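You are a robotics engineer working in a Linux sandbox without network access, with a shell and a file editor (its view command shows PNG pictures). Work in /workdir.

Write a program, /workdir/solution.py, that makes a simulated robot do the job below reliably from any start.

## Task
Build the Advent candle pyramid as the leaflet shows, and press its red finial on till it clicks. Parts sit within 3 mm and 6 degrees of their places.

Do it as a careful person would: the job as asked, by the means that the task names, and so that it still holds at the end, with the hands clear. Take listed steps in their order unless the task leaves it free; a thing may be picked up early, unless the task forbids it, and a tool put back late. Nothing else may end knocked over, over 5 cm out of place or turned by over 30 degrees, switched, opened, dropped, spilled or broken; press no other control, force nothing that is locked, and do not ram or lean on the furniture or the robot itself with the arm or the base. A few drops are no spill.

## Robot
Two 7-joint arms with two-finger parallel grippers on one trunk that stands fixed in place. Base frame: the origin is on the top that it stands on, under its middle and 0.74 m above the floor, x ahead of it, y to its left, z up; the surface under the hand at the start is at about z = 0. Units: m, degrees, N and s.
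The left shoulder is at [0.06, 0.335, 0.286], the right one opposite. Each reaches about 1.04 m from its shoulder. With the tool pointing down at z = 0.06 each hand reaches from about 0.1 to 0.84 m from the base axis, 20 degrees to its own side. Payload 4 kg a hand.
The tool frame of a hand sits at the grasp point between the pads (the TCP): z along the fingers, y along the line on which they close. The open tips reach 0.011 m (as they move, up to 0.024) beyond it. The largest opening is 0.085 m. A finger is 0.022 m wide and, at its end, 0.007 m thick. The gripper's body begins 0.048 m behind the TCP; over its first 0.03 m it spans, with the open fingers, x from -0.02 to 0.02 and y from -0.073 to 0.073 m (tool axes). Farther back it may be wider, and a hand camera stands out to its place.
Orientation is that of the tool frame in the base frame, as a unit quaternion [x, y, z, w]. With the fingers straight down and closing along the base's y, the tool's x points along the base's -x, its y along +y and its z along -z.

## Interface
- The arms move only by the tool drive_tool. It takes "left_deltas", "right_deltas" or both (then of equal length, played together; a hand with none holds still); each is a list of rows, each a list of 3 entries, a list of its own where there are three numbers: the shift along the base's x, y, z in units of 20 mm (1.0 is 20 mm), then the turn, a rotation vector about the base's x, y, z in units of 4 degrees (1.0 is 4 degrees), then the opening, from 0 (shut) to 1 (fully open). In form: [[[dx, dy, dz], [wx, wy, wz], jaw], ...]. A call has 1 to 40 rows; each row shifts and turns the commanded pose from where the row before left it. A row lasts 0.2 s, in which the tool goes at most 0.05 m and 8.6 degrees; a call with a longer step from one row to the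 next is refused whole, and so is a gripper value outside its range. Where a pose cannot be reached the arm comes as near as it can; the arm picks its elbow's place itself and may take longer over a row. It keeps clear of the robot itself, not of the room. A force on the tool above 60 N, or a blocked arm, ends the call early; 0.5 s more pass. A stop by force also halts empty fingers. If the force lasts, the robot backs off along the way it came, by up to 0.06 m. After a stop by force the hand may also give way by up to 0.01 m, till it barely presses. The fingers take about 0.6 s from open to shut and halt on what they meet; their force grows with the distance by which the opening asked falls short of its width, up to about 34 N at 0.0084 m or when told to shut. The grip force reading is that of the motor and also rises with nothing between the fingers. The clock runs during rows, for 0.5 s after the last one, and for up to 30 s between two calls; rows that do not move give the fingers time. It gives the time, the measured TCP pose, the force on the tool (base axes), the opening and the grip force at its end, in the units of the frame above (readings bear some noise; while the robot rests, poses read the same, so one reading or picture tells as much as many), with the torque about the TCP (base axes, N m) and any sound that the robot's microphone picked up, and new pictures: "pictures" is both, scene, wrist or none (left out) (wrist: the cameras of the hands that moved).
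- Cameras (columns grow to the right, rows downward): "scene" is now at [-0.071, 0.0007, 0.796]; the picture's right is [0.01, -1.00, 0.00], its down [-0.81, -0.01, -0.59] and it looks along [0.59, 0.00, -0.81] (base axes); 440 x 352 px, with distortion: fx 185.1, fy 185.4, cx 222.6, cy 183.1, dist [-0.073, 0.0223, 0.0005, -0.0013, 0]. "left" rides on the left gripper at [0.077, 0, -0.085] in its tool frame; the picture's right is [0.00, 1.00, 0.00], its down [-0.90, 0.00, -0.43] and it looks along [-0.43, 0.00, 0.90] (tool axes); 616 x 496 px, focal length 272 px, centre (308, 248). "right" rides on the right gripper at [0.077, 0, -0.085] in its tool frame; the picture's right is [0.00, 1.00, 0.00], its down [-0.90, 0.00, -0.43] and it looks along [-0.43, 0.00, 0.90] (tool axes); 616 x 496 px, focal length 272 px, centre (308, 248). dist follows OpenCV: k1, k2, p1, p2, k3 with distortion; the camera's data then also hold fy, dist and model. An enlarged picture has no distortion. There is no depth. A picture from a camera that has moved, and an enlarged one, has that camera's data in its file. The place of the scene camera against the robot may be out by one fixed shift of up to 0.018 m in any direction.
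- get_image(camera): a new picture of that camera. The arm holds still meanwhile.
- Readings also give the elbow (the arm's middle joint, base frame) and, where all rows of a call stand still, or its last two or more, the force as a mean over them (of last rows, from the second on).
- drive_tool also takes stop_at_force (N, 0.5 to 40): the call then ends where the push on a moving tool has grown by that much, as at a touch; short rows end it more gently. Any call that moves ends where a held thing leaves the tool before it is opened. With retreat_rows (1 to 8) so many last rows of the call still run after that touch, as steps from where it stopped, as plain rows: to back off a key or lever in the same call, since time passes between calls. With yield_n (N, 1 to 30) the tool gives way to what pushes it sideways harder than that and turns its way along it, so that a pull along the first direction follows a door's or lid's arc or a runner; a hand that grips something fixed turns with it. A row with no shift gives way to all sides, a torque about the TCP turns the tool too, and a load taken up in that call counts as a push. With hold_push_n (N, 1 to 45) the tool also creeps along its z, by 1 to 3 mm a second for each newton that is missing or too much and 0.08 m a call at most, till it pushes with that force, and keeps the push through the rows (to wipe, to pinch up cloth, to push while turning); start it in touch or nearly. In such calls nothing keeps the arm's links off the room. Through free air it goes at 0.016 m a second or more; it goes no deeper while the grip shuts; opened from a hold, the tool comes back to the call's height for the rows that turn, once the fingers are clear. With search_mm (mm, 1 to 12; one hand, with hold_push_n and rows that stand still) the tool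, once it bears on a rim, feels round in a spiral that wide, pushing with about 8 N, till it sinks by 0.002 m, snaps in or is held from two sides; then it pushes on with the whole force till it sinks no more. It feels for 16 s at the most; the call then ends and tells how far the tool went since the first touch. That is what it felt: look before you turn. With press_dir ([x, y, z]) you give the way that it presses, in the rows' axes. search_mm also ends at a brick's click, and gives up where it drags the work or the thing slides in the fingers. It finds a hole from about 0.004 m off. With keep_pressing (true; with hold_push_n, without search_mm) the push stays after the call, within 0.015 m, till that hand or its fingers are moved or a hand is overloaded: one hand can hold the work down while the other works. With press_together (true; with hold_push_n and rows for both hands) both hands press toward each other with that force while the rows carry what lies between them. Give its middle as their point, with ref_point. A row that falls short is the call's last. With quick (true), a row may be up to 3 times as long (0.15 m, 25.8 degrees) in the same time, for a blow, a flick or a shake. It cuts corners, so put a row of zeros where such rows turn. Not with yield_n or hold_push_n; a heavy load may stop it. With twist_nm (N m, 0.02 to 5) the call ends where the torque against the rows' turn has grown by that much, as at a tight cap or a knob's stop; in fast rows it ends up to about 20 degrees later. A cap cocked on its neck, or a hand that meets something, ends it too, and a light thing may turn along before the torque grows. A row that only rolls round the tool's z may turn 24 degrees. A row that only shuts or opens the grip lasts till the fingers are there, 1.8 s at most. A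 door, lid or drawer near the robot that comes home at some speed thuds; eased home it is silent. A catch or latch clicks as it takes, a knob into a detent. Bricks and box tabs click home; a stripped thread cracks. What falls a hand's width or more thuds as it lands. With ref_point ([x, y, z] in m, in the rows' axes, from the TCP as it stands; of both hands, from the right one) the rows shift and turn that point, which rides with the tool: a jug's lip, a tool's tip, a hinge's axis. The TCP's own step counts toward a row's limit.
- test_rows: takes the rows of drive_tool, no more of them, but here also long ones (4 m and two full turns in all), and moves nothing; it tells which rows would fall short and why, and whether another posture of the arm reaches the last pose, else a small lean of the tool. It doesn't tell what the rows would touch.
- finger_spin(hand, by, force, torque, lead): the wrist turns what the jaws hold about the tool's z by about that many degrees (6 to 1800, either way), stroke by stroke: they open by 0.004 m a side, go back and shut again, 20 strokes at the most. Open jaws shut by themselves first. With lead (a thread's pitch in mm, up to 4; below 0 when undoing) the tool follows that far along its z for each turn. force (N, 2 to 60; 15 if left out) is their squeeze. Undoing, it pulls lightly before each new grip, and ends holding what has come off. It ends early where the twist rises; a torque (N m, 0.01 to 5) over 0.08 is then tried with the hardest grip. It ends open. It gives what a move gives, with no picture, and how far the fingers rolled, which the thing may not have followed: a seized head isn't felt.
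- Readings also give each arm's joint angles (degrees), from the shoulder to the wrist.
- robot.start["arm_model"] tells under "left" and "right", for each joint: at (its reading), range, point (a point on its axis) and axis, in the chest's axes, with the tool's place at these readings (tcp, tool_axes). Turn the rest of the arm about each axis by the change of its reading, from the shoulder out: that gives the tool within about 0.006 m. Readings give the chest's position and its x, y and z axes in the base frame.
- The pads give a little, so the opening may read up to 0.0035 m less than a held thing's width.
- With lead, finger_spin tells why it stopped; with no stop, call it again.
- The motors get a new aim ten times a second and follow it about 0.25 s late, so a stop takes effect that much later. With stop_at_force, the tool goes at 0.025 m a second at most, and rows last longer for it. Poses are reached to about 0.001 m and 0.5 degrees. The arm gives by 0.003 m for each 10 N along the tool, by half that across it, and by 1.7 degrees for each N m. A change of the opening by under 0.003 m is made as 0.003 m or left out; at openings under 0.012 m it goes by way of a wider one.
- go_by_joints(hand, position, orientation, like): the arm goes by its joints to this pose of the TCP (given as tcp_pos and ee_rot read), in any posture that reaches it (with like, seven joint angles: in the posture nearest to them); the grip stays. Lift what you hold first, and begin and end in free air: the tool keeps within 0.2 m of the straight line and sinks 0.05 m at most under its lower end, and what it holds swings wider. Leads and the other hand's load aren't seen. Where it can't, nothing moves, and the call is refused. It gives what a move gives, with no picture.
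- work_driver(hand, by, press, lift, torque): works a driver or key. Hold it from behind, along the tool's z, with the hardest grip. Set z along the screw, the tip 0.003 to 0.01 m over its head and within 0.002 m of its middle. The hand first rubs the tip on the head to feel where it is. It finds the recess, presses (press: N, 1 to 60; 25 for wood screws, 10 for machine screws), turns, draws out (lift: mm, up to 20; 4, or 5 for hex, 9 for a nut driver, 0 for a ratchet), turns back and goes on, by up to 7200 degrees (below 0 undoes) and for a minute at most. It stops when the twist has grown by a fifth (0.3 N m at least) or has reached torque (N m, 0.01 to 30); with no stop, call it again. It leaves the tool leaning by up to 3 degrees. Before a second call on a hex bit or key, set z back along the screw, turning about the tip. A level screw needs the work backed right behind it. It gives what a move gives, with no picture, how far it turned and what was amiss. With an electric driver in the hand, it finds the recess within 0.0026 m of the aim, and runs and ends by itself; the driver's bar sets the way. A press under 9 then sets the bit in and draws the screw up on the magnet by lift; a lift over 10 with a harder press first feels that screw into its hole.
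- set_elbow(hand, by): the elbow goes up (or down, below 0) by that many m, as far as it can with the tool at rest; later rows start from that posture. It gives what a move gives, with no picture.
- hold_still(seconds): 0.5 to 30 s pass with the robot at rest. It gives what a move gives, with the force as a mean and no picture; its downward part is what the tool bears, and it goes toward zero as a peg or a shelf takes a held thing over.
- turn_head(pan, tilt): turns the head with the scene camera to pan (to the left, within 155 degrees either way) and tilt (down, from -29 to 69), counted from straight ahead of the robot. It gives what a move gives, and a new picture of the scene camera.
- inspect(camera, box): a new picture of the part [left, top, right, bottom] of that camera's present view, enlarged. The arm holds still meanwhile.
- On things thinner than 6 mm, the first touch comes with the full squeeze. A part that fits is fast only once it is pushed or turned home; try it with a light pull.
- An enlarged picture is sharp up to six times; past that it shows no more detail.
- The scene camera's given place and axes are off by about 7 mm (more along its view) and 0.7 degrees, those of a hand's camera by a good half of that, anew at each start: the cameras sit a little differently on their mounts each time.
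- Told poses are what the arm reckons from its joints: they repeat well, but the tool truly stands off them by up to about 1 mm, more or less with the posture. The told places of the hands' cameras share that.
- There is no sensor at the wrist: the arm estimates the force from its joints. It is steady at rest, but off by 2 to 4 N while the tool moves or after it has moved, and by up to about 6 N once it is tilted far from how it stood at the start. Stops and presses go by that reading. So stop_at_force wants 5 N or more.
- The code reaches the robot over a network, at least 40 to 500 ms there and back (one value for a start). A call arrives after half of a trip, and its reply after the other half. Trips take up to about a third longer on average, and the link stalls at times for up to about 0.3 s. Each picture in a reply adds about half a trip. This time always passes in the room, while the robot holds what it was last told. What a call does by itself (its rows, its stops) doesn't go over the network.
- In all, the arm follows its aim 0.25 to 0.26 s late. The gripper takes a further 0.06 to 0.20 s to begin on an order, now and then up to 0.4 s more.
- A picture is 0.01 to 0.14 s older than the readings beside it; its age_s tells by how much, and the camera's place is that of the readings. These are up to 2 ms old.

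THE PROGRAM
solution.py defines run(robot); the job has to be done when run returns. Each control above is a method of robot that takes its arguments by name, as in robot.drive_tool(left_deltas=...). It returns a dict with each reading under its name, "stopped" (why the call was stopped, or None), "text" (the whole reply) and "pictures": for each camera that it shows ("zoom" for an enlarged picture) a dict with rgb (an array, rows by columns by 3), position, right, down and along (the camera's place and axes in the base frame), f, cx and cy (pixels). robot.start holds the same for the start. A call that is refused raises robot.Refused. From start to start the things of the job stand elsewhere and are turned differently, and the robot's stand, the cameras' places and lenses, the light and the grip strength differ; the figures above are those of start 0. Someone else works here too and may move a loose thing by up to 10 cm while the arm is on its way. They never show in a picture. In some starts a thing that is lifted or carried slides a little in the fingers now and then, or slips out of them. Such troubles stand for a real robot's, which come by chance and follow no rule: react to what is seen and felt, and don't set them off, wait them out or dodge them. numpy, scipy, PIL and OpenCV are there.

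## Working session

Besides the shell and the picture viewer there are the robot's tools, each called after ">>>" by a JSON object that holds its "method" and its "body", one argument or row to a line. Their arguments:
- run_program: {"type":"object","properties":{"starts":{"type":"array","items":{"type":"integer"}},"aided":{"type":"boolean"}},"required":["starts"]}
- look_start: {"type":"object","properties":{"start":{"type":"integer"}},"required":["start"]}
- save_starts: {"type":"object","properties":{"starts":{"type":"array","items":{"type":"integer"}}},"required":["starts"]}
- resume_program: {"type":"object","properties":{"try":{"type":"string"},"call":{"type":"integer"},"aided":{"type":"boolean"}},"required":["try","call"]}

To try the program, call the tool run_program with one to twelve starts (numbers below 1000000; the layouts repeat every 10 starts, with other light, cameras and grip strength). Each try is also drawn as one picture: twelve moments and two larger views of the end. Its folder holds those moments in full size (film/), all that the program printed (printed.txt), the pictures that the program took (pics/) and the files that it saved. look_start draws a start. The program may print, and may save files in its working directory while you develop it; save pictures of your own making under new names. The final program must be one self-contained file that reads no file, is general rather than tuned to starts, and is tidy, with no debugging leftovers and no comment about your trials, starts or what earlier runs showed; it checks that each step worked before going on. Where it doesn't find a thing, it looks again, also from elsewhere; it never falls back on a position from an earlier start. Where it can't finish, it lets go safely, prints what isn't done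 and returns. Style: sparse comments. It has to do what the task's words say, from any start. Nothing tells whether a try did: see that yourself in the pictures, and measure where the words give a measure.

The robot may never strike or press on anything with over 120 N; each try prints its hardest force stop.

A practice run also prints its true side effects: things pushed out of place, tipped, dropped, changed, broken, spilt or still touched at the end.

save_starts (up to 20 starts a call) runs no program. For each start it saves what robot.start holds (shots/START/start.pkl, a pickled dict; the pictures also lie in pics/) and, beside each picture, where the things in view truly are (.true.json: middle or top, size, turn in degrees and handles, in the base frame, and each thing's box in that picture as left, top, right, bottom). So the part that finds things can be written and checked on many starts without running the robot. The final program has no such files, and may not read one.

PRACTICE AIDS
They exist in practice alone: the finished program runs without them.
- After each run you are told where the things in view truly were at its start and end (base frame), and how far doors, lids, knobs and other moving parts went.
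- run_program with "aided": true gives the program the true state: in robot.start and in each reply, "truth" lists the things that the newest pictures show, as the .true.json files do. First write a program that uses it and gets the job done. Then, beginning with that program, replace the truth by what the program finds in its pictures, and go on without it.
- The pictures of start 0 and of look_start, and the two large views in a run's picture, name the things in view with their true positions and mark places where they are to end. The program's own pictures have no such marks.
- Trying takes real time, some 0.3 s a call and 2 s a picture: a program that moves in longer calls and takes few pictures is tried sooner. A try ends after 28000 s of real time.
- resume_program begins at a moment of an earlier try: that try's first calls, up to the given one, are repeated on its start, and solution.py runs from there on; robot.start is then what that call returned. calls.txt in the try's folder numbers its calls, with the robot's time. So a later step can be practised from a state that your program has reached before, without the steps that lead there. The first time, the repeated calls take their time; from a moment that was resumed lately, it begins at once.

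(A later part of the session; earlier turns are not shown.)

```bash
cd /workdir && cat dev/core.py
```

```text
from dataclasses import dataclass
from itertools import product

import cv2
import numpy as np
from scipy.optimize import least_squares
from scipy.spatial.transform import Rotation

# All lengths are in millimetres, all angles in degrees.
DOWN = np.diag([-1.0, 1.0, -1.0])


class Trouble(Exception):
    pass


# ---------------------------------------------------------------- geometry

def turn(x=0.0, y=0.0, z=0.0):
    return Rotation.from_rotvec([x, y, z], degrees=True).as_matrix()


def rotvec(R):
    return Rotation.from_matrix(R).as_rotvec(degrees=True)


def frame(p=(0, 0, 0), R=None):
    T = np.eye(4)
    T[:3, 3] = p
    if R is not None:
        T[:3, :3] = R
    return T


def upright(x, y, z, yaw=0.0):
    return frame((x, y, z), turn(z=yaw))


def screw(x):
    return frame(x[:3], turn(*x[3:6]))


def about(point, R):
    return frame(point, R) @ frame(np.negative(point))


def apply(T, X):
    return np.asarray(X, float) @ T[:3, :3].T + T[:3, 3]


def inv(T):
    return frame(-T[:3, :3].T @ T[:3, 3], T[:3, :3].T)


def yaw_of(T):
    return np.degrees(np.arctan2(T[1, 0] - T[0, 1], T[0, 0] + T[1, 1]))


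def tilt_of(T):
    return np.degrees(np.arccos(np.clip(T[2, 2], -1, 1)))


def wrap(a, period=360.0):
    return (a + period / 2) % period - period / 2


def polar(r, a):
    return r * np.array([np.cos(np.radians(a)), np.sin(np.radians(a))])


def dist(a, b):
    return float(np.linalg.norm(np.subtract(a, b)))


def between(a, b, step):
    return np.linspace(a, b, int(dist(a, b) / step) + 2)


def circle(r, count, z, start=0.0):
    return [(*polar(r, start + 360 * k / count), z) for k in range(count)]


# ---------------------------------------------------------------- pictures

LENS = frame((77, 0, -85), turn(y=-25.5) @ turn(z=90))


class View:
    def __init__(self, picture, tcp, mount):
        u, _, v = np.linalg.svd(np.stack([picture[k] for k in ("right", "down", "along")], 1))
        self.told = frame(tcp, u @ v @ LENS[:3, :3].T) @ LENS
        self.T = self.told @ mount
        self.f = picture["f"]
        self.centre = np.array([picture["cx"], picture["cy"]]) - 0.5
        self.rgb = np.asarray(picture["rgb"], np.float32)
        self.size = np.array(self.rgb.shape[1::-1])
        self.lab = cv2.GaussianBlur(cv2.cvtColor(self.rgb / 255, cv2.COLOR_RGB2Lab), (0, 0), 0.8)
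        self.fields = {}

    @property
    def eye(self):
        return self.T[:3, 3]

    def project(self, X):
        d = (X - self.eye) @ self.T[:3, :3]
        return self.centre + self.f * d[..., :2] / np.maximum(d[..., 2:], 1.0)

    def scale(self, X):
        """Pixels per millimetre at X."""
        return self.f / np.maximum((X - self.eye) @ self.T[:3, 2], 1.0)

    def on_level(self, uv, z):
        ray = np.append((np.asarray(uv) - self.centre) / self.f, 1) @ self.T[:3, :3].T
        return self.eye + ray * (z - self.eye[2]) / ray[2]

    def shows(self, uv, margin=2):
        return np.all((uv >= margin) & (uv < self.size - 1 - margin), -1)

    @staticmethod
    def sample(image, uv):
        flat = uv.reshape(-1, uv.shape[-2], 2).astype(np.float32)
        out = np.concatenate([cv2.remap(image, flat[i:i + 30000], None, cv2.INTER_LINEAR,
                                        borderMode=cv2.BORDER_REPLICATE)
                              for i in range(0, len(flat), 30000)])
        return out.reshape(uv.shape[:-1] + image.shape[2:])

    def field(self, blur):
        """Edge direction as a doubled angle, of a length that saturates with the contrast."""
        blur = max(0.5, round(blur * 2) / 2)
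        if blur not in self.fields:
            lab = cv2.GaussianBlur(self.lab, (0, 0), blur * 0.6)
            gx = cv2.Sobel(lab, cv2.CV_32F, 1, 0, scale=0.125)
            gy = cv2.Sobel(lab, cv2.CV_32F, 0, 1, scale=0.125)
            J = np.dstack([(gx * gx - gy * gy).sum(2), 2 * (gx * gy).sum(2), (gx * gx + gy * gy).sum(2)])
            J = cv2.GaussianBlur(J, (0, 0), blur * 0.6)
            field = J[..., :2] / (J[..., 2:] + (2.5 / (1 + 0.4 * blur)) ** 2)
            field[[0, -1]] = field[:, [0, -1]] = 0
            self.fields[blur] = np.ascontiguousarray(field)
        return self.fields[blur]


class Shape:
    """A turned solid, given by its (radius, height) profile, with further rings and lines on it."""

    def __init__(self, profile=(), rings=(), lines=(), gap=1.0):
        self.profile = np.array(profile, float).reshape(-1, 2)
        self.rings, self.lines, self.gap = rings, lines, gap
        if len(self.profile):
            self.low = self.profile[:, 1].min() - 1
            cells = np.round((self.profile - [0, self.low]) * 10).astype(np.int32)
            self.solid = np.zeros(cells.max(0)[::-1] + 10, np.uint8)
            cv2.fillPoly(self.solid, [cells], 1)
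        self.cloud = np.array([p for a, b in zip(self.profile, self.profile[1:]) for r, z in between(a, b, 6)
                               for p in circle(r, int(r) + 1, z)]
                              + [p for a, b in lines for p in between(a, b, 6)])

    def hides(self, X, eye):
        if not len(self.profile):
            return np.zeros(len(X), bool)
        ray = eye - X
        ray /= np.linalg.norm(ray, axis=1, keepdims=True)
        P = X[:, None] + ray[:, None] * np.geomspace(0.7, 120, 60)[:, None]
        r = np.minimum(np.hypot(P[..., 0], P[..., 1]) * 10 + 2, self.solid.shape[1] - 1)
        z = np.clip((P[..., 2] - self.low) * 10 + 1, 0, self.solid.shape[0] - 1)
        return self.solid[z.astype(int), r.astype(int)].any(1)

    def edges(self, eye, coarse=1.0):
        """Points and directions of the edges that an eye at this place sees."""
        gap = self.gap * coarse
        points, tangents = [], []

        def ring(x, y, z, r):
            a = np.linspace(0, 2 * np.pi, int(np.clip(2 * np.pi * r / gap, 10, 90)), endpoint=False)
            out = np.stack([np.cos(a), np.sin(a), 0 * a], 1)
            return [x, y, z] + r * out, np.stack([-np.sin(a), np.cos(a), 0 * a], 1), out

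        def line(a, b):
            length = dist(a, b)
            n = int(length / gap)
            if n:
                points.append(a + np.outer((np.arange(n) + 0.5) / n, b - a))
                tangents.append(np.tile((b - a) / length, (n, 1)))

        run = np.diff(self.profile, axis=0)
        normals = run[:, ::-1] * [1, -1] / np.linalg.norm(run, axis=1, keepdims=True)
        reach, bearing = np.hypot(*eye[:2]) + 1e-6, np.arctan2(eye[1], eye[0])
        for i, (nr, nz) in enumerate(normals):
            (r, z), (r2, z2) = self.profile[i:i + 2]
            if i and r > 0.5:
                X, D, out = ring(0, 0, z, r)
                faces = [((n[0] * out + [0, 0, n[1]]) * (eye - X)).sum(1) > 0 for n in normals[i - 1:i + 1]]
                keep = faces[0] != faces[1]
                if normals[i - 1] @ normals[i] < 0.3:
                    keep |= faces[0]
                points.append(X[keep])
                tangents.append(D[keep])
            if nr > 0.1:
                c = (nr * r - nz * (eye[2] - z)) / (nr * reach)
                if abs(c) < 1:
                    for a in bearing + np.arccos(c) * np.array([1, -1]):
                        line(np.array([r * np.cos(a), r * np.sin(a), z]),
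                             np.array([r2 * np.cos(a), r2 * np.sin(a), z2]))
        for spec in self.rings:
            X, D, _ = ring(*spec)
            points.append(X)
            tangents.append(D)
        for a, b in self.lines:
            line(np.array(a, float), np.array(b, float))
        X, D = np.concatenate(points), np.concatenate(tangents)
        seen = ~self.hides(X, eye)
        return X[seen], D[seen]


class Group:
    """Several shapes, each at its pose."""

    def __init__(self, members):
        self.members = members

    def edges(self, eye, coarse=1.0):
        points, tangents = [], []
        for i, (shape, T) in enumerate(self.members):
            X, D = shape.edges(apply(inv(T), eye), coarse)
            X, D = apply(T, X), D @ T[:3, :3].T
            for other, U in self.members[:i] + self.members[i + 1:]:
                seen = ~other.hides(apply(inv(U), X), apply(inv(U), eye))
                X, D = X[seen], D[seen]
            points.append(X)
            tangents.append(D)
        return np.concatenate(points), np.concatenate(tangents)


def outline(view, shape, T, coarse=1.0, hidden=None):
    """The shape's edges in the picture: points in the room, their pixels and the normals there."""
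    X, D = shape.edges(apply(inv(T), view.eye), coarse)
    X, D = apply(T, X), D @ T[:3, :3].T
    if hidden is not None:
        seen = ~hidden(X, view)
        X, D = X[seen], D[seen]
    uv = view.project(X)
    along = view.project(X + 0.1 * D) - uv
    along /= np.linalg.norm(along, axis=1, keepdims=True) + 1e-9
    return X, uv, along[:, ::-1] * [1, -1]


def match(view, shape, T, shifts, blur, hidden=None):
    """How well the picture's edges run along the shape's, for each shift of it."""
    X, _, n = outline(view, shape, T, max(1.0, blur), hidden)
    if len(X) < 8:
        return np.zeros(len(shifts))
    field = view.field(blur * view.scale(T[:3, 3]))
    doubled = np.stack([n[:, 0] ** 2 - n[:, 1] ** 2, 2 * n[:, 0] * n[:, 1]], 1)
    return (view.sample(field, view.project(X + shifts[:, None])) * doubled).sum(2).mean(1)


def grid(radius, step):
    s = np.arange(-(radius // step), radius // step + 1) * step
    g = np.stack(np.meshgrid(s, s, [0.0]), -1).reshape(-1, 3)
    return g[np.linalg.norm(g, axis=1) <= radius + 1e-6]


def spun(T, yaws):
    return [T @ upright(0, 0, 0, yaw) for yaw in yaws]


def search(views, shape, poses, shifts, blur, hidden=None):
    best = poses[0], -1.0
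    for T in poses:
        score = np.mean([match(v, shape, T, shifts, blur, hidden) for v in views], 0)
        if score.max() > best[1]:
            best = frame(shifts[score.argmax()]) @ T, float(score.max())
    return best


def find_edges(view, X, uv, n, reach):
    """For each point, how far along its normal the picture has an edge (pixels), and how surely."""
    scale = view.scale(X)
    span = np.maximum(reach * scale, 2.0)
    s = np.linspace(-1, 1, 25) * span[:, None]
    side = n[:, ::-1] * [1, -1] * np.maximum(0.3 * scale, 1.0)[:, None]
    P = uv[:, None] + s[..., None] * n[:, None]
    half = np.maximum(span / 12, 1.0)[:, None, None] * n[:, None]
    step = sum(view.sample(view.lab, P + half + k * side[:, None])
               - view.sample(view.lab, P - half + k * side[:, None]) for k in (-1, 0, 1)) / 3
    g = np.linalg.norm(step, axis=2)
    peak = np.zeros_like(g)
    peak[:, 1:-1] = g[:, 1:-1] * ((g[:, 1:-1] >= g[:, :-2]) & (g[:, 1:-1] >= g[:, 2:]))
    k = np.clip((np.sqrt(peak) * np.exp(-np.linspace(-1, 1, 25) ** 2)).argmax(1), 1, 23)
    i = np.arange(len(k))
    a, b, c = g[i, k - 1], g[i, k], g[i, k + 1]
    offset = s[i, k] + np.clip((a - c) / (2 * (a - 2 * b + c) - 1e-6), -0.5, 0.5) * span / 12
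    sure = peak[i, k] ** 2 / (peak[i, k] ** 2 + 9.0)
    return offset, sure * view.shows(uv)


def fit(views, shape, T, slack, reaches=(2.0, 1.2, 0.8, 0.6), hidden=None):
    """Fits the shape's pose to the edges. Slack says how far each of its six coordinates may stray.
    Returns the pose and the share of the outline that lies on edges."""
    slack, prior, share = np.asarray(slack, float), T, 0.0
    for reach in reaches:
        rows, errors, weights, widths = [], [], [], []
        for view in views:
            X, uv, n = outline(view, shape, T, hidden=hidden)
            seen = view.shows(uv)
            X, uv, n = X[seen], uv[seen], n[seen]
            if len(X) < 8:
                continue
            offset, sure = find_edges(view, X, uv, n, reach)
            scale = view.scale(X)
            moves = [np.tile(e, (len(X), 1)) for e in np.eye(3)]
            moves += [np.radians(np.cross(e, X - T[:3, 3])) for e in np.eye(3)]
            rows.append(np.stack([((view.project(X + 0.01 * m) - uv) * n).sum(1) * 100 / scale for m in moves], 1))
            errors.append(offset / scale)
            weights.append(sure)
            widths.append(np.maximum(reach / 4, 0.4 / scale))
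        if not rows:
            return T, 0.0
        J, e, sure, width = map(np.concatenate, (rows, errors, weights, widths))
        strayed = np.append(T[:3, 3] - prior[:3, 3], rotvec(T[:3, :3] @ prior[:3, :3].T))
        stiff, x = 1 / np.maximum(slack, 1e-4) ** 2, np.zeros(6)
        for _ in range(6):
            w = sure / (1 + ((e - J @ x) / width) ** 2) ** 2 / 0.3 ** 2
            x = np.linalg.solve(J.T @ (J * w[:, None]) + np.diag(stiff), J.T @ (w * e) - stiff * strayed)
        T = frame(T[:3, 3] + x[:3], turn(*x[3:]) @ T[:3, :3])
        share = float(np.mean(sure * (np.abs(e - J @ x) < 1.7 * width)))
    return T, share
```

```bash
cd /workdir && cat dev/shapes.py
```

```text
# ---------------------------------------------------------------- the kit

def spokes(corners, count):
    return [(turn(z=360 * k / count) @ a, turn(z=360 * k / count) @ b)
            for k in range(count) for a, b in zip(corners, corners[1:])]


def axis(*heights):
    return [(0, 0, z) for z in heights]


def hole(r):
    return Shape(rings=[(0, 0, 0, r)], gap=0.5)


# Ranges of hue and of chroma.
RED, BROWN, BRASS = ((10, 52), (22, 150)), ((20, 70), (9, 60)), ((50, 105), (20, 150))
PALE, DARK = ((58, 110), (15, 70)), ((-180, 180), (0, 24))


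@dataclass(eq=False)
class Kind:
    """A kind of part. Its origin is where it bears on its seat."""
    name: str
    count: int
    shape: Shape
    paint: tuple
    spots: list            # points at which it shows that paint
    tip: float             # where the fingertips go
    width: float           # the opening when it is held there
    gates: tuple           # heights above its seat at which it begins to engage
    stock: float = 16.0    # its height while it waits on its tray
    period: float = 0.0    # its symmetry, if it is not round
    aside: tuple = (0, 0)  # where the hand must have the seat to see it past the part
    lies: tuple = ()       # the tilts at which it can come to rest on a flat top
    holds: tuple = ()      # heights at which it can be taken from the side, leaving its top free

    @property
    def radius(self):
        return np.hypot(*self.shape.cloud[:, :2].T).max()

    @property
    def height(self):
        return self.shape.cloud[:, 2].max()


HOLDER = Kind("holder", 4, Shape(
    [(0, -11), (2.9, -11), (3.9, -9), (3.9, 0), (6, 0), (14.6, 2), (14.6, 3.4), (9, 2.5), (9, 17), (9.9, 18.6),
     (8.3, 18.6), (7.6, 17), (7.6, 4), (0, 4)], gap=0.7),
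    BRASS, circle(12, 6, 3) + circle(9, 4, 18), tip=5, width=20.5, gates=(11,),
    lies=(48, 106.5, 180), holds=(-13,))
TURNTABLE = Kind("turntable", 1, Shape(
    [(0, -11), (3.1, -11), (3.1, 0), (12, 0), (12, 2), (46.8, 2), (46.8, 11), (9, 11), (9, 31), (3.3, 31),
     (3.3, 18), (0, 18)], rings=[(*p, 3.5) for p in circle(32, 3, 11)]),
    PALE, circle(41, 8, 11), tip=14, width=18, gates=(11,), period=120, aside=(65, 0), lies=(16.5, 155))
SINGER = Kind("singer", 3, Shape(
    [(0, -6.5), (2, -6.5), (3, -4.5), (3, 0), (10.4, 0), (10.4, 2), (9.4, 22.5), (7.5, 25.7), (9, 25.7), (9, 27.5),
     (4, 29.5), (6.8, 32), (6.8, 39.8), (8.6, 39.8), (8.6, 41), (5.4, 41), (5.8, 47), (5, 48), (0, 48)], gap=0.7),
    DARK, axis(2, 6, 10, 45), tip=23.5, width=18, gates=(6.5,), period=360, lies=(92.7,), holds=(8,))
CANDLE = Kind("candle", 4, Shape(
    [(0, 0), (5.8, 0), (7, 3), (7, 62), (3, 68), (0.5, 68), (0.5, 75), (0, 75)], gap=0.8),
    RED, axis(16, 26, 36, 46, 56), tip=35, width=14, gates=(15,), stock=4, lies=(90,), holds=(18, 8))
PILLAR = Kind("pillar", 4, Shape(
    [(0, -11), (3, -11), (4, -9), (4, 0), (8, 0), (8, 11), (5.2, 15), (7, 20), (5.7, 25), (7.4, 61), (5.6, 94),
     (7.1, 98), (5.2, 103.5), (7.8, 108), (7.8, 120), (3.9, 120), (3.9, 129), (2.8, 131), (0, 131)]),
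    PALE, axis(6, 30, 55, 80, 100, 115), tip=94, width=15.6, gates=(11,), lies=(90,), holds=(61, 10))
SHAFT = Kind("shaft", 1, Shape(
    [(0, -12), (2, -12), (3, -10), (3, 0), (6.4, 0), (6.4, 4), (4.5, 10), (4.5, 50), (6.8, 55), (6.8, 77.5),
     (4, 84), (3.5, 84), (3.5, 111.7), (2, 111.7), (2, 145.5), (0.8, 148.5), (0, 148.5)]),
    PALE, axis(3, 20, 40, 60, 72), tip=86, width=7.1, gates=(12,), lies=(90,), holds=(66, 35))
CROSS = Kind("cross", 1, Shape(
    rings=[(0, 0, 10, 4.6)] + [(*p, 4.8) for p in circle(68, 4, 10)],
    lines=spokes([(19, -8.1, 10), (73.4, -10.7, 10), (78.6, -4.8, 10), (78.6, 4.8, 10), (73.4, 10.7, 10),
                  (19, 8.1, 10)], 4), gap=1.5),
    BROWN, circle(30, 4, 10) + circle(52, 4, 10), tip=1, width=44, gates=(59.5, 22.7, 11), stock=26, period=90,
    aside=(70, 0))
FAN = Kind("fan", 1, Shape(
    [(0, 0), (12.7, 0), (12.7, 9.7), (8.8, 12.7), (8.8, 26), (7.3, 27.5), (0, 27.5)],
    lines=spokes([(14, -2.9, 8.4), (77.5, -13.2, 3.5), (83, 0, 9.8), (77.5, 13.2, 16.1), (14, 2.9, 11.2)], 10),
    gap=1.5),
    PALE, circle(60, 10, 10), tip=15, width=17.9, gates=(37,), period=36, aside=(70, 85))
FINIAL = Kind("finial", 1, Shape(
    [(0, 0), (6, 0), (8.3, 3.5), (8.3, 12.7), (2.9, 18.7), (0.8, 28.7), (0, 28.7)], gap=0.6),
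    RED, axis(4, 7, 11, 15), tip=2, width=16.8, gates=(9.3,), lies=(90,), holds=(-4,))
KINDS = [FAN, CROSS, TURNTABLE, PILLAR, SHAFT, CANDLE, SINGER, HOLDER, FINIAL]

BASE_TOP = 20.0
BASE_HOLES = [(0, 0, 0, 3.5)] + [(*p, 4.3) for p in circle(68, 4, 0) + circle(80, 4, 0, 45)]
BASE, BASE_RIM = Shape(rings=BASE_HOLES, gap=0.8), Shape(rings=[(0, 0, 0, 99.5)], gap=2)

# What is seen of the seats that are not plain holes, each with its origin at the seat.
CUP = Shape(HOLDER.shape.profile[4:] - [0, 4], gap=0.6)
HUB = Shape([(0, -20), (9, -20), (9, 0), (3.3, 0), (3.3, -13), (0, -13)], gap=0.6)
POSTS = Group([(PILLAR.shape, frame(p)) for p in circle(68, 4, -120)] + [(SHAFT.shape, frame((0, 0, -89)))])
SPINDLE = Shape([(0, -12), (3.5, -12), (3.5, 0), (2, 0), (2, 33.8), (0.8, 36.8), (0, 36.8)], gap=0.5)
CAP = Shape([(0, -14), (8.8, -14), (8.8, -1.5), (7.3, 0), (2, 0), (2, 6.3), (0.8, 9.3), (0, 9.3)], gap=0.5)


@dataclass(eq=False)
class Part:
    kind: Kind
    T: np.ndarray
    seated: bool = False

    def at(self, z):
        return apply(self.T, (0, 0, z))

    @property
    def middle(self):
        return self.at(self.kind.height / 2)


def painted(views, kind, T, shifts):
    """For each shift, whether a part there would have its colour."""
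    X = apply(T, kind.spots) + shifts[:, None]
    pixels = [v.project(X) for v in views]
    _, a, b = np.median(np.concatenate([v.sample(v.lab, uv) for v, uv in zip(views, pixels)], 1), 1).T
    (h0, h1), (c0, c1) = kind.paint
    hue, chroma = np.degrees(np.arctan2(b, a)), np.hypot(a, b)
    shown = np.all([v.shows(uv).mean(1) > 0.5 for v, uv in zip(views, pixels)], 0)
    return shown & (h0 <= hue) & (hue <= h1) & (c0 <= chroma) & (chroma <= c1)


def standing(kind, z):
    return spun(upright(0, 0, z), np.arange(0, kind.period, 4) if kind in (CROSS, FAN) else [0])


def lying(kind, z):
    poses = []
    for tilt in kind.lies:
        T = frame(R=turn(y=tilt)) @ frame((0, 0, -kind.height / 2))
        T[2, 3] += z - apply(T, kind.shape.cloud)[:, 2].min()
        poses += [upright(0, 0, 0, yaw) @ T for yaw in range(0, 360, 5 if kind.height > 60 else 12)]
    return poses


def sweep(views, kind, poses, centre, half, step):
    """Scores these poses of a kind of part all over an area. Returns the best, the likeliest first."""
    s = np.arange(-12, 12) * float(step)
    tile = np.stack(np.meshgrid(s, s, [0.0]), -1).reshape(-1, 3)
    found = []
    for x, y in product(*(c + 24 * step * np.arange(-n, n + 1) for c, n in zip(centre, np.round(np.divide(half, 24 * step))))):
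        for T in poses:
            T = frame((x, y, 0)) @ T
            shifts = tile[painted(views, kind, T, tile)]
            if len(shifts):
                T, score = search(views, kind.shape, [T], shifts, step)
                found.append((score, Part(kind, T)))
    return sorted(found, key=lambda f: -f[0])


def facing(view, T):
    """A singer's pose with its x toward the red mouth, or None if the face is turned away."""
    eye = apply(inv(T), view.eye)
    bearing = np.degrees(np.arctan2(eye[1], eye[0]))
    angles = bearing + np.arange(-70, 71)
    X = np.array([[(*polar(6.8, a), z) for a in angles] for z in np.arange(31, 35, 0.3)])
    _, a, b = view.sample(view.lab, view.project(apply(T, X))).T
    red = np.maximum(a - 0.5 * np.abs(b) - 4, 0).sum(1)
    if red.max() < 12:
        return None
    red *= np.abs(angles - angles[red.argmax()]) < 12
    return T @ upright(0, 0, 0, np.average(angles, weights=red))
```

```bash
cd /workdir && cat dev/hand.py && cat dev/hooks.py
```

```text
# ---------------------------------------------------------------- hands

def reach(gap):
    """How far the fingertips stand out beyond the TCP."""
    return np.interp(gap, (16, 35, 60, 85), (24.3, 23, 19, 11))


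def hand_boxes(gap):
    """The hand as boxes (low corner, high corner) in the tool frame."""
    g, t = gap / 2, reach(gap)
    fingers = np.array([[(-11, g, t - 40), (11, g + 14, t)], [(-20, g, t - 75), (20, g + 38, t - 39)]])
    body = [[(-20, -73, -95), (20, 73, -48)], [(-58, -40, -300), (40, 40, -78)],
            [(40, -21, -135), (100, 21, -82)], [(40, -35, -300), (85, 35, -125)]]
    return np.concatenate([fingers, np.sort(fingers * [1, -1, 1], 1), body])


def clearance(boxes, T, cloud):
    X = apply(inv(T), cloud)
    X = X[np.all((X > boxes.min((0, 1)) - 30) & (X < boxes.max((0, 1)) + 30), 1), None]
    return np.linalg.norm(np.maximum(np.maximum(boxes[:, 0] - X, X - boxes[:, 1]), 0), axis=2).min(initial=30)


def lowest(boxes, T):
    return T[2, 3] + (boxes * T[2, :3]).min(1).sum(1).min()


def tool(p, yaw, lean=(0, 0)):
    return frame(p, turn(*lean) @ turn(z=yaw) @ DOWN)


def raised(T, by):
    return frame((0, 0, by)) @ T


def backed(T, by):
    return T @ frame((0, 0, -by))


class Hand:
    def __init__(self, robot, name):
        self.robot, self.name = robot, name
        self.side = 1 if name == "left" else -1
        self.jaw, self.mount = 1.0, np.eye(4)
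        self.part, self.grip, self.clicked = None, None, False
        self.read(robot.start)
        self.aim, self.doubt = self.T.copy(), 1.0
        self.size = np.array(robot.start["pictures"][name]["rgb"].shape[1::-1])
        self.lens = [robot.start["pictures"][name][key] for key in ("f", "cx", "cy")]

    def read(self, reply):
        get = lambda key: np.array(reply[f"{self.name}_{key}"])
        self.T = frame(1000 * get("tcp_pos"), Rotation.from_quat(get("ee_rot")).as_matrix())
        self.force, self.gap = get("contact_force"), 1000 * float(get("finger_gap"))
        self.clicked |= any(sound in str(reply.get("heard")) for sound in ("snap", "click"))

    @property
    def p(self):
        return self.T[:3, 3].copy()

    def yaw(self, T):
        """The wrist's turn at a pose, counted so that it never passes the wrist's stop."""
        return 140 * self.side + wrap(yaw_of(T[:3, :3] @ DOWN) - 140 * self.side)

    def can_turn_to(self, yaw):
        return -20 <= self.side * yaw <= 300

    def way_to(self, goal):
        ends = []
        for T in (self.aim, goal):
            lean = rotvec(T[:3, :3] @ (turn(z=self.yaw(T)) @ DOWN).T)
            ends.append(np.array([*T[:3, 3], self.yaw(T), *lean[:2]]))
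        span = ends[1] - ends[0]
        steps = int(max(np.linalg.norm(span[:2]) / 25, np.linalg.norm(span[3:]) / 15)) + 1
        return [tool(x[:3], x[3], x[4:]) for x in np.linspace(*ends, steps + 1)]

    def rows(self, poses, step=np.inf, spin_step=np.inf):
        rows = []
        for a, b in zip([self.aim, *poses], poses):
            shift, spin = b[:3, 3] - a[:3, 3], rotvec(b[:3, :3] @ a[:3, :3].T)
            n = int(max(np.linalg.norm(shift) / step, np.linalg.norm(spin) / spin_step)) + 1
            if max(np.abs(shift).max(), np.abs(spin).max()) > 1e-3:
                rows += [[(shift / n / 20).tolist(), (spin / n / 4).tolist(), self.jaw]] * n
        return rows

    def can_reach(self, goal):
        way = self.way_to(raised(goal, max(0, 250 - goal[2, 3])))
        reply = self.robot.test_rows(**{self.name + "_deltas": self.rows(way + [goal])[-40:]})
        print('  test', reply["text"][:300], [k for k in reply])
        return "short" not in reply["text"]

    def drive(self, rows, touching=False, **options):
        """Plays rows, and keeps track of the pose that the arm would hold if nothing pushed it."""
        stopped = None
        while rows and not stopped:
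            batch, rows, aims = rows[:40], rows[40:], [self.aim]
            reply = self.robot.drive_tool(**{self.name + "_deltas": batch}, **options)
            self.read(reply)
            stopped, parts = reply["stopped"], 10 if reply["stopped"] else 1
            for shift, spin, _ in batch:
                shift, spin = np.multiply(shift, 20 / parts), turn(*np.multiply(spin, 4 / parts))
                for _ in range(parts):
                    aims.append(frame(aims[-1][:3, 3] + shift, spin @ aims[-1][:3, :3]))
            self.aim = min(aims, key=lambda T: dist(T[:3, 3], self.p)) if stopped else aims[-1]
            if stopped and "row's line" not in reply["text"]:
                self.aim, self.doubt = self.T.copy(), 1.0
            elif not touching:
                self.doubt += 0.01 + (0.003 * 20 * sum(np.linalg.norm(row[0]) for row in batch)) ** 2
                gain = self.doubt / (self.doubt + 0.06)
                self.doubt *= 1 - gain
                astray = np.linalg.norm(rotvec(self.T[:3, :3] @ self.aim[:3, :3].T)) > 1.5
                self.aim = frame(self.aim[:3, 3] + gain * (self.p - self.aim[:3, 3]),
                                 (self.T if astray else self.aim)[:3, :3])
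        if self.part and self.gap < 3.5:
            part, self.part = self.part, None
            part.T = self.T @ self.grip
            raise Trouble(f"the {part.kind.name} slipped out of the fingers")
        return stopped

    def go(self, *poses, step=40.0, rest=0, **options):
        return self.drive(self.rows(poses, step, 8) + [[[0, 0, 0], [0, 0, 0], self.jaw]] * rest, **options)

    def feel(self, by, step=2.0):
        """A slow move that ends where the tool meets something."""
        return self.go(frame(by) @ self.aim, step=step, touching=True, stop_at_force=10)

    def bring(self, point, spot, step=15.0):
        """Shifts the tool so that a point that rides with it comes to a spot."""
        self.go(frame(spot - self.T[:3, :3] @ point, self.aim[:3, :3]), step=step)

    def settle(self, point, spot):
        """The same, but exactly. The arm skips very small steps, so each approach is from the side."""
        for _ in range(3):
            self.bring(point, spot + 2.4)
            self.bring(point, spot)
            if dist(apply(self.T, point)[:2], spot[:2]) < 0.45:
                break

    def open_to(self, gap):
        self.jaw = float(np.clip(gap / 85, 0, 1))
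        self.go(rest=3, touching=True)

    def boxes(self):
        boxes = hand_boxes(max(self.gap, 85 * self.jaw))
        if self.part:
            X = apply(self.grip, self.part.kind.shape.cloud)
            boxes = np.concatenate([boxes, [[X.min(0), X.max(0)]]])
        return boxes

    def hidden(self, X, view):
        """Which points the fingers hide from the hand's camera."""
        to_tool = LENS @ self.mount @ inv(view.T)
        eye = apply(to_tool, view.eye)
        t = (hand_boxes(self.gap + 1)[:5, :, None] - eye) / (apply(to_tool, X) - eye + 1e-9)
        return (t.min(1).max(2) < np.minimum(t.max(1).min(2), 1)).any(0)

    def look(self, at=None, width=None):
        """A picture, enlarged so as to show about this width round a point."""
        if at is not None:
            (f, *centre), d = self.lens, apply(inv(self.T @ LENS @ self.mount), at)
            half = np.clip(width * f / d[2] / self.size[1], 1 / 6, 1) * self.size / 2
            mid = np.clip(centre + f * d[:2] / d[2], half, self.size - half)
            if half[0] < 0.45 * self.size[0]:
                box = [int(round(x)) for x in (*(mid - half), *(mid + half))]
                return View(self.robot.inspect(camera=self.name, box=box)["pictures"]["zoom"], self.p, self.mount)
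        return View(self.robot.get_image(camera=self.name)["pictures"][self.name], self.p, self.mount)

    def look_at(self, part, margin=10):
        top = np.abs((part.T[:3, :3].T @ self.T[:3, 2])[2])
        return self.look(part.middle, 2 * part.kind.radius + (1 - 0.5 * top) * part.kind.height + 2 * margin)


import pickle, builtins, time as _time
np.set_printoptions(precision=2, suppress=True, linewidth=200)
_n = [0]
def print(*a):
    with open('log.txt', 'a') as f:
        builtins.print(*a, file=f)
    if str(a[0]).startswith(('Not done', 'Done')): builtins.print(*a)
def keep(view, name, **extra):
    name = '%03d_%s' % (_n[0], name)
    ok, png = cv2.imencode('.png', view.rgb.astype('u1'))
    pickle.dump(dict(png=png, T=view.T, told=view.told, f=view.f, centre=view.centre, **extra), open(name + '.pkl', 'wb'))
class spy:
    def __init__(self, robot): self.robot = robot; self.start = robot.start; self.Refused = robot.Refused; pickle.dump((0, 'start', {}, {k: v for k, v in robot.start.items() if k not in ('pictures', 'truth')}), open('calls.pk', 'wb'))
    def __getattr__(self, name):
        def call(**kw):
            r = getattr(self.robot, name)(**kw)
            _n[0] += 1
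            if name not in ('inspect', 'get_image'):
                with open('calls.pk', 'ab') as f:
                    pickle.dump((_n[0], name, kw, {k: v for k, v in r.items() if k not in ('pictures', 'truth')}), f)
            odd = [l for l in r['text'].split('\n') if not l.startswith(('time', 'left_', 'right_', 'chest', 'head', 'left joints', 'right joints')) and l.strip()]
            if name not in ('inspect', 'get_image') and (r.get('stopped') or odd):
                print('   [%d %s] %s' % (_n[0], name, ' / '.join(l[:170] for l in odd)))
            return r
        return call
```

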